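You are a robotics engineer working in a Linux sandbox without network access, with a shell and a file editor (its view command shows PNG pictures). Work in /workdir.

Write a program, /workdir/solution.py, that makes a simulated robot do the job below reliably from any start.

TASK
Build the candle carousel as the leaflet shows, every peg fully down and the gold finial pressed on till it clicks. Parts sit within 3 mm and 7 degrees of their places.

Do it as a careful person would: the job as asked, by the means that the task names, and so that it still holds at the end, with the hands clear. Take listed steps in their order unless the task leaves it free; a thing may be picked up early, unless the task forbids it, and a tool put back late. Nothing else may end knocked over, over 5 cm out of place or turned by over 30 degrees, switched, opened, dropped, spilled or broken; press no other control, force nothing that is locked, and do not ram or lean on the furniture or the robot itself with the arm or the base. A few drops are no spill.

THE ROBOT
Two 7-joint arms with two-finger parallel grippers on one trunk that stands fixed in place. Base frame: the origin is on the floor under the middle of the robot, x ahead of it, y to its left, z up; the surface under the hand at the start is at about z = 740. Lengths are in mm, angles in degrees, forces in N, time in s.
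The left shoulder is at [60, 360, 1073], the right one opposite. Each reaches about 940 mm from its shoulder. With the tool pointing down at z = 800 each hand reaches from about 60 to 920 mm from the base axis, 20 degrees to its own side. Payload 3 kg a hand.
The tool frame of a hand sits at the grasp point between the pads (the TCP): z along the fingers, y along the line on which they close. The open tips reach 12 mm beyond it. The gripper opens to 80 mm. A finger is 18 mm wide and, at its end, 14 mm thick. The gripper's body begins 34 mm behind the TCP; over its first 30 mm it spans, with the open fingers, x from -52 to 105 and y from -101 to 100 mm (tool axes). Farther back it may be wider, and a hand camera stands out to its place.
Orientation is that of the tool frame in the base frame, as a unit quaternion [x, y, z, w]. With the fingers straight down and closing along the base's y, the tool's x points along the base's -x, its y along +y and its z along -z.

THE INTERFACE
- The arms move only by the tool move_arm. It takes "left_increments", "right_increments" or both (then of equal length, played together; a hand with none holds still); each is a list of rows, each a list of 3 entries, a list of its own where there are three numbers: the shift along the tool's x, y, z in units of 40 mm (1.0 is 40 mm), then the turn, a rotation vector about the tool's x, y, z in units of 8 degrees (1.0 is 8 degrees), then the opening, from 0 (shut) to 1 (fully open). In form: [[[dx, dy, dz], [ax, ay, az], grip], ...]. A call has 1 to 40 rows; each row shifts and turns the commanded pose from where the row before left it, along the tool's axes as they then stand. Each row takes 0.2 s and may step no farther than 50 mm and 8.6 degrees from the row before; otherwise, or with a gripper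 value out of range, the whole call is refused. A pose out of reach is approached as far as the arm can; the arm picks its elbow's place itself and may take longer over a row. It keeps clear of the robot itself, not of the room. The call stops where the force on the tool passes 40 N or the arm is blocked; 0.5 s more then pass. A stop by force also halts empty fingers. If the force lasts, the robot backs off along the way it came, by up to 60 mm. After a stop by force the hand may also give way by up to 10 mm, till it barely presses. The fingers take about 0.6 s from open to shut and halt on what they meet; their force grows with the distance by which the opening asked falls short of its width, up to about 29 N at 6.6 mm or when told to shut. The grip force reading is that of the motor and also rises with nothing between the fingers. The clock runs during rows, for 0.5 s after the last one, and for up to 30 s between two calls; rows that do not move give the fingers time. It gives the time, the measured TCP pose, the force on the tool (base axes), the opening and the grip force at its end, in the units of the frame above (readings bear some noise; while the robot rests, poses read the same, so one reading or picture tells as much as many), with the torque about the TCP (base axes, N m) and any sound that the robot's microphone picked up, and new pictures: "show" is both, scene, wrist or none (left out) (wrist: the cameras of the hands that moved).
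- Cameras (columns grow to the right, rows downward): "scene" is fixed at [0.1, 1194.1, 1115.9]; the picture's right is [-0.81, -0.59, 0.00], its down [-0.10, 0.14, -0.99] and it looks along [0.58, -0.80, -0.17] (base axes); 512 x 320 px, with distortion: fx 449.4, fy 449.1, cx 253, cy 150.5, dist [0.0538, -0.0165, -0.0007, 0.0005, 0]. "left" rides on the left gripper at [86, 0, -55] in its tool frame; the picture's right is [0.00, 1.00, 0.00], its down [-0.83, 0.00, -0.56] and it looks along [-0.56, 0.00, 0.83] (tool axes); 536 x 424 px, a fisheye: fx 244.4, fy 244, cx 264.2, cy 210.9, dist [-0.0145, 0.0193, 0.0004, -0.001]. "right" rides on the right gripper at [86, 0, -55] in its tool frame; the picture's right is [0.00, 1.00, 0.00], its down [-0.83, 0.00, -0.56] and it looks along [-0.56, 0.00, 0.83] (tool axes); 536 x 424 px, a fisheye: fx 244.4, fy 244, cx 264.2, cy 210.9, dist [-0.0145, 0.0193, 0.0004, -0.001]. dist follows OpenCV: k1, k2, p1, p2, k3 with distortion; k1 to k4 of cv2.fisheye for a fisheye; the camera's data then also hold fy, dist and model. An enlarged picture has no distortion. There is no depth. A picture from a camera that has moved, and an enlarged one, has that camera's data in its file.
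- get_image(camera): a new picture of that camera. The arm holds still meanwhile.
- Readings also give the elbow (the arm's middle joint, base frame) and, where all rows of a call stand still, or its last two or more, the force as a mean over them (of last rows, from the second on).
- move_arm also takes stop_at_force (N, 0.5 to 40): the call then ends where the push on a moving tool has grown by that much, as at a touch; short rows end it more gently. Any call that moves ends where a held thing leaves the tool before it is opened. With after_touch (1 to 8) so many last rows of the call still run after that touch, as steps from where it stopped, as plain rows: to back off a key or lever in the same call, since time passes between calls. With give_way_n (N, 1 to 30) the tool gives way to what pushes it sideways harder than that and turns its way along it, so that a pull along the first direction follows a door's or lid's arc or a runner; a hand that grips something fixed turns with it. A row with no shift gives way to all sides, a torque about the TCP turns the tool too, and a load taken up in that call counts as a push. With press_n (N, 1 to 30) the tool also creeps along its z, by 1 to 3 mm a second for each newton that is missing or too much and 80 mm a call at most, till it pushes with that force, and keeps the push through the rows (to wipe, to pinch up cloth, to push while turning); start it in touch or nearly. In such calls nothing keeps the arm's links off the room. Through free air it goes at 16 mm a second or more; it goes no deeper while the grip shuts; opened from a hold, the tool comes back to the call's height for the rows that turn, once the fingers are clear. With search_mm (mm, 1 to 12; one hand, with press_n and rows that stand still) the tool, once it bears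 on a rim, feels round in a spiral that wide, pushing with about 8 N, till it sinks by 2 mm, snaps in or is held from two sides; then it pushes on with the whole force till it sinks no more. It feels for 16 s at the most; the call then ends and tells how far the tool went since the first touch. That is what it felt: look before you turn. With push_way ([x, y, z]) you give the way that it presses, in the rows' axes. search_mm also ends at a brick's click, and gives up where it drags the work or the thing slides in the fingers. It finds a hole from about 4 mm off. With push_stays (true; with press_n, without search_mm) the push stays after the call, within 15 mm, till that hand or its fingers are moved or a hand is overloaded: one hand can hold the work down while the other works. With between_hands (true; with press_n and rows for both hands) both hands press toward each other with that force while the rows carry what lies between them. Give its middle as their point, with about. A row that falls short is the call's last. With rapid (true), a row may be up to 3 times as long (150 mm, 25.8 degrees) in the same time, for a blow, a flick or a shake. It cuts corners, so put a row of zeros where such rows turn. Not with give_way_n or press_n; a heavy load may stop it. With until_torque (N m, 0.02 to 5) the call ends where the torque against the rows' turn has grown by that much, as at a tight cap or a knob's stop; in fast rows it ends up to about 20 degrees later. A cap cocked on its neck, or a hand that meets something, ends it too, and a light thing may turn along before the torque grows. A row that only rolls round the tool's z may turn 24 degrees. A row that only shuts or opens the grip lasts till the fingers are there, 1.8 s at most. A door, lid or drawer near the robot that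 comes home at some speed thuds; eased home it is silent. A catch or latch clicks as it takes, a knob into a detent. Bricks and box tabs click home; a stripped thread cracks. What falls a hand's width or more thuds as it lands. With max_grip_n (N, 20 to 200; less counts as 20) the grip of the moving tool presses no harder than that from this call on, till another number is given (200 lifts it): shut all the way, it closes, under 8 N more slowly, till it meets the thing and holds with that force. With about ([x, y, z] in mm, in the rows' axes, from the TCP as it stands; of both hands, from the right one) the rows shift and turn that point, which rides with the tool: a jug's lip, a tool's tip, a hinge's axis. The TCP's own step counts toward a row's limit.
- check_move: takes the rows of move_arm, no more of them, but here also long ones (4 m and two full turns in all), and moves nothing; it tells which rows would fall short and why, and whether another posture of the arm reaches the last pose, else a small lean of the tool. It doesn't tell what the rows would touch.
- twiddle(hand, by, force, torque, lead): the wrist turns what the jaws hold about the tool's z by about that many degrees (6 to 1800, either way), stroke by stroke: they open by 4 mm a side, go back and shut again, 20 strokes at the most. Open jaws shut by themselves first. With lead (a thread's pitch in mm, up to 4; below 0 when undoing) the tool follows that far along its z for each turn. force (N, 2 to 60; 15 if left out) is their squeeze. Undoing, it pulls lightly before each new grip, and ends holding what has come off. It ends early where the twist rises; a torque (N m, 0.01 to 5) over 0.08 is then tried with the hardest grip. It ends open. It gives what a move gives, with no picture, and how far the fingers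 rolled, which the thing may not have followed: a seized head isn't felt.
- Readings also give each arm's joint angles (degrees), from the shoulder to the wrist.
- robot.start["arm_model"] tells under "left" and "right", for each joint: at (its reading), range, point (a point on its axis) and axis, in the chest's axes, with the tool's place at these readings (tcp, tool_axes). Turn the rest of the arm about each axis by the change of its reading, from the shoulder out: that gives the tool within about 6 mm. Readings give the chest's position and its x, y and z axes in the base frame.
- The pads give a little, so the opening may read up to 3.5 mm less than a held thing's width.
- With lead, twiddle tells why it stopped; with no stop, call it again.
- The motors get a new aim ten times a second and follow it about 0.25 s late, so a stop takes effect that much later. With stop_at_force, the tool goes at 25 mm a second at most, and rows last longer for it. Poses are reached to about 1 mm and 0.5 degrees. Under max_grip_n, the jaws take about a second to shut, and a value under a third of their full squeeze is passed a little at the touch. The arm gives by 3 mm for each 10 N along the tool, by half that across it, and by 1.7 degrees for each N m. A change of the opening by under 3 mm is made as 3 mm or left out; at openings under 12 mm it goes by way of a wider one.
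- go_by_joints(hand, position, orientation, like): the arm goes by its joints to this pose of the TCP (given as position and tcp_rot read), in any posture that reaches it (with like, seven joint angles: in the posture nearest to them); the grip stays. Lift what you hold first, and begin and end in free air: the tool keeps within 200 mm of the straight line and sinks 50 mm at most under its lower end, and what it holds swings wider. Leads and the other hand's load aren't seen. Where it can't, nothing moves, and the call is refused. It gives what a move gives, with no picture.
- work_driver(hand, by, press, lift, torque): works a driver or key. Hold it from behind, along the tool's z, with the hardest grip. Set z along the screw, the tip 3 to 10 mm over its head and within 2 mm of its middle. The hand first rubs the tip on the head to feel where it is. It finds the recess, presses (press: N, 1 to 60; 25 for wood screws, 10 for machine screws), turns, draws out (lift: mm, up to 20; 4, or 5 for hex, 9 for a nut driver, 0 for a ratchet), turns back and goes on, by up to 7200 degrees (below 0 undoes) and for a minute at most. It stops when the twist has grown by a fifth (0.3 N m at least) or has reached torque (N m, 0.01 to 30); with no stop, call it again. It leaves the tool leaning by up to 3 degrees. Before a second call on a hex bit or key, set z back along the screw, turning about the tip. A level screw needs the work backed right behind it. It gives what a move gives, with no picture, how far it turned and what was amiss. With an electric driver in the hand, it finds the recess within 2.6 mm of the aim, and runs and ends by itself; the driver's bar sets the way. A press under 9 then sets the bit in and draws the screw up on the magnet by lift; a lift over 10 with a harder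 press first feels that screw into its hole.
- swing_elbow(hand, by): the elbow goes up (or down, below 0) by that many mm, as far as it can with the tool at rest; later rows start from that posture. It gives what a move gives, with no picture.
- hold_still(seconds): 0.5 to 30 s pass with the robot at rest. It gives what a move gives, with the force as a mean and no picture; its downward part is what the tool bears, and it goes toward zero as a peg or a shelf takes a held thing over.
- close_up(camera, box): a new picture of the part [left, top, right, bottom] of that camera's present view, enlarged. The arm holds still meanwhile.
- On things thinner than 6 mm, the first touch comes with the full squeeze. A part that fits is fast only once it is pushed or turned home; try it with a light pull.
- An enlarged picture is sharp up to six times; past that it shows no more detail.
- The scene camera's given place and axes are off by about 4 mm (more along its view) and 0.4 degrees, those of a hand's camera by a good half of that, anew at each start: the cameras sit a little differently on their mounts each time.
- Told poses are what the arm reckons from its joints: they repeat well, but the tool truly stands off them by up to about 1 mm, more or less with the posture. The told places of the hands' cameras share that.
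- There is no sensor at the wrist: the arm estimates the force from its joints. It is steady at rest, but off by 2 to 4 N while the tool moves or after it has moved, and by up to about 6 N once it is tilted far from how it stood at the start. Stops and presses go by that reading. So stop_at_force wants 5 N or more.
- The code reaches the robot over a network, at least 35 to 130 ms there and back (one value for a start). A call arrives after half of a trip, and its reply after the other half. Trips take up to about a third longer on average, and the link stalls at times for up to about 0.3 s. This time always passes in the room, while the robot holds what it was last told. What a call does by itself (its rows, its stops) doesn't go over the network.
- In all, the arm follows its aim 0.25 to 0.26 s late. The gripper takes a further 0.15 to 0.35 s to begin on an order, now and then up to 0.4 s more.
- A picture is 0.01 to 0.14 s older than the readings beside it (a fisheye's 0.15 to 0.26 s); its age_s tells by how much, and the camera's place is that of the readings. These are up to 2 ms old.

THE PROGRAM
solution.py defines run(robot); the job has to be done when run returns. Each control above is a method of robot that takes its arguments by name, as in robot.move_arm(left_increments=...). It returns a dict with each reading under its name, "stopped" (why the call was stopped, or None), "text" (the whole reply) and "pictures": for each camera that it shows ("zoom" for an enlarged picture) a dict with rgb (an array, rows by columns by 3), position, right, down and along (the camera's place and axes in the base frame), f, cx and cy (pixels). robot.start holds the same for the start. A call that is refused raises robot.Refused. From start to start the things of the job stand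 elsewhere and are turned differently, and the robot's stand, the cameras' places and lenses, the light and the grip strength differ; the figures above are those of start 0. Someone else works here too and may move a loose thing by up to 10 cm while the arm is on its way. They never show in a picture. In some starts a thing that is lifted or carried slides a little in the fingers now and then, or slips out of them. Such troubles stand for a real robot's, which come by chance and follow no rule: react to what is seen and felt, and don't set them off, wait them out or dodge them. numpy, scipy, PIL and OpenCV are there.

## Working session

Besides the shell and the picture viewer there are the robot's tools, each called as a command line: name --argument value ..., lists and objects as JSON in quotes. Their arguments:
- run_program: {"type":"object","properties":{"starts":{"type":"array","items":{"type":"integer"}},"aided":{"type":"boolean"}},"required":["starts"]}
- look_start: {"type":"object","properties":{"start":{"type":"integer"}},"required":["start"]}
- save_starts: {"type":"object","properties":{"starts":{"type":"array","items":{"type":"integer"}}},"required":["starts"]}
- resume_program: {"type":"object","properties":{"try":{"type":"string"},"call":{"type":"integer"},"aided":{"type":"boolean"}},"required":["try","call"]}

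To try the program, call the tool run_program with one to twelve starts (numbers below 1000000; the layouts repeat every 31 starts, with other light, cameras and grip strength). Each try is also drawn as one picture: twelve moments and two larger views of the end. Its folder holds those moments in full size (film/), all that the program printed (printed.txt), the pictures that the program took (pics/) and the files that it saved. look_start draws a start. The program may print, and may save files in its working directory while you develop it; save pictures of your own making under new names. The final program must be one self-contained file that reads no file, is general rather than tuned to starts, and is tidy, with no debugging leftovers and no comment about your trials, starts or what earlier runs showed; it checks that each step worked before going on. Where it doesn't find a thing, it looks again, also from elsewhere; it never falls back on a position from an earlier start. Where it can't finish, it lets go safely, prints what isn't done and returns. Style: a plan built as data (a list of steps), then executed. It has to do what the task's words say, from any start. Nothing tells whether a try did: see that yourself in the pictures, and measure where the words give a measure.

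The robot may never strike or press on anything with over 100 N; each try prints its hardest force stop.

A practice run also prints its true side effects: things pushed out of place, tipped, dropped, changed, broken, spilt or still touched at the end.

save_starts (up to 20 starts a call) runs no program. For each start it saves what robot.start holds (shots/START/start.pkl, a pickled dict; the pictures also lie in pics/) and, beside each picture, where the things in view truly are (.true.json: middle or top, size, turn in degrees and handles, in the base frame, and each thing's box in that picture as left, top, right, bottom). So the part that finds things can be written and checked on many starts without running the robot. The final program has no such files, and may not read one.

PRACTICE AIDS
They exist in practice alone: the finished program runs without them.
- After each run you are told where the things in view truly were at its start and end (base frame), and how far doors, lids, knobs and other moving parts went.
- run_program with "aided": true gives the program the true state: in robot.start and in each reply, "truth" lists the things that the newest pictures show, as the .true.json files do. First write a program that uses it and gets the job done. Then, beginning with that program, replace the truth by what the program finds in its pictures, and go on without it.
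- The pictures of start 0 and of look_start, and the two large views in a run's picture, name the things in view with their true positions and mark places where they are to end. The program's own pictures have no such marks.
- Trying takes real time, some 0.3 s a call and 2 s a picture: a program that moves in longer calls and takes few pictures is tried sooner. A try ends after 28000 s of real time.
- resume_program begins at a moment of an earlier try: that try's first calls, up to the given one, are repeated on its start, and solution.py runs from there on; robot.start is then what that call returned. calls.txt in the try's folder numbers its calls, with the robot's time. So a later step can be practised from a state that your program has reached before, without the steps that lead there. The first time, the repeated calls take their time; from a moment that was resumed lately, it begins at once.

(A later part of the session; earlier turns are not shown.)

View /workdir/view/ends047.png

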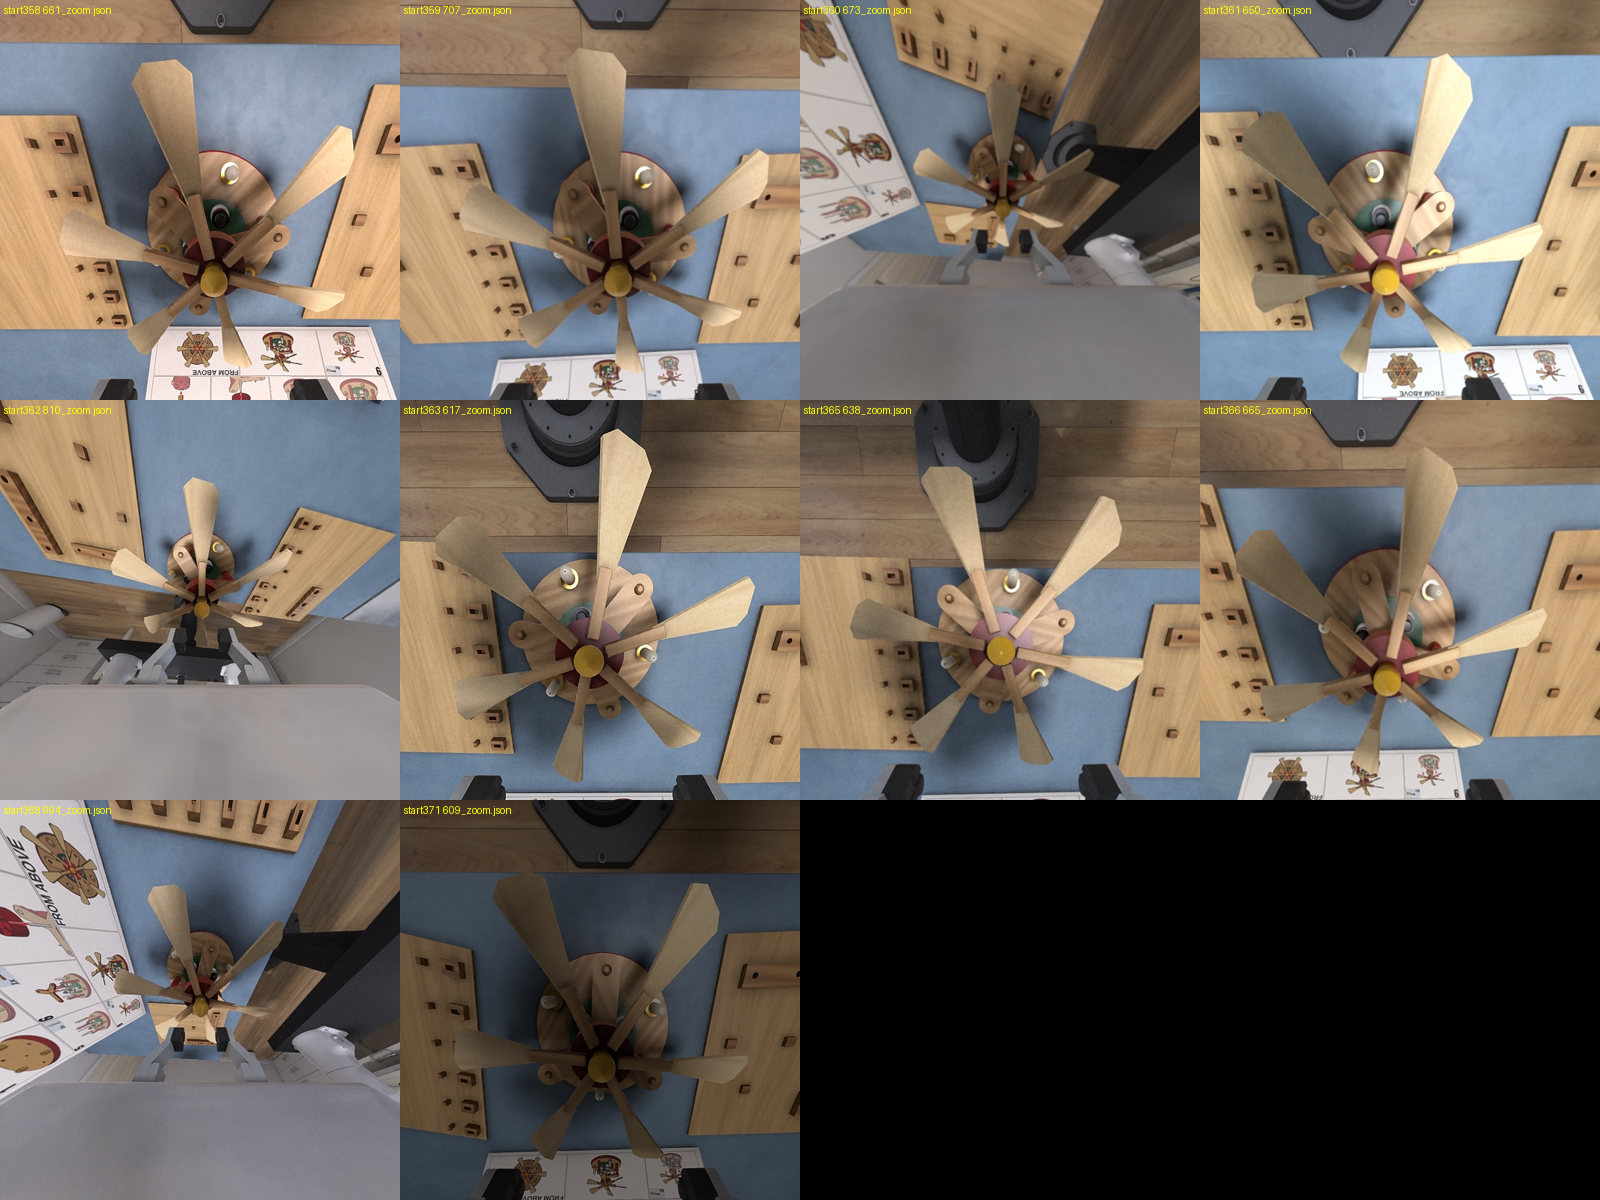

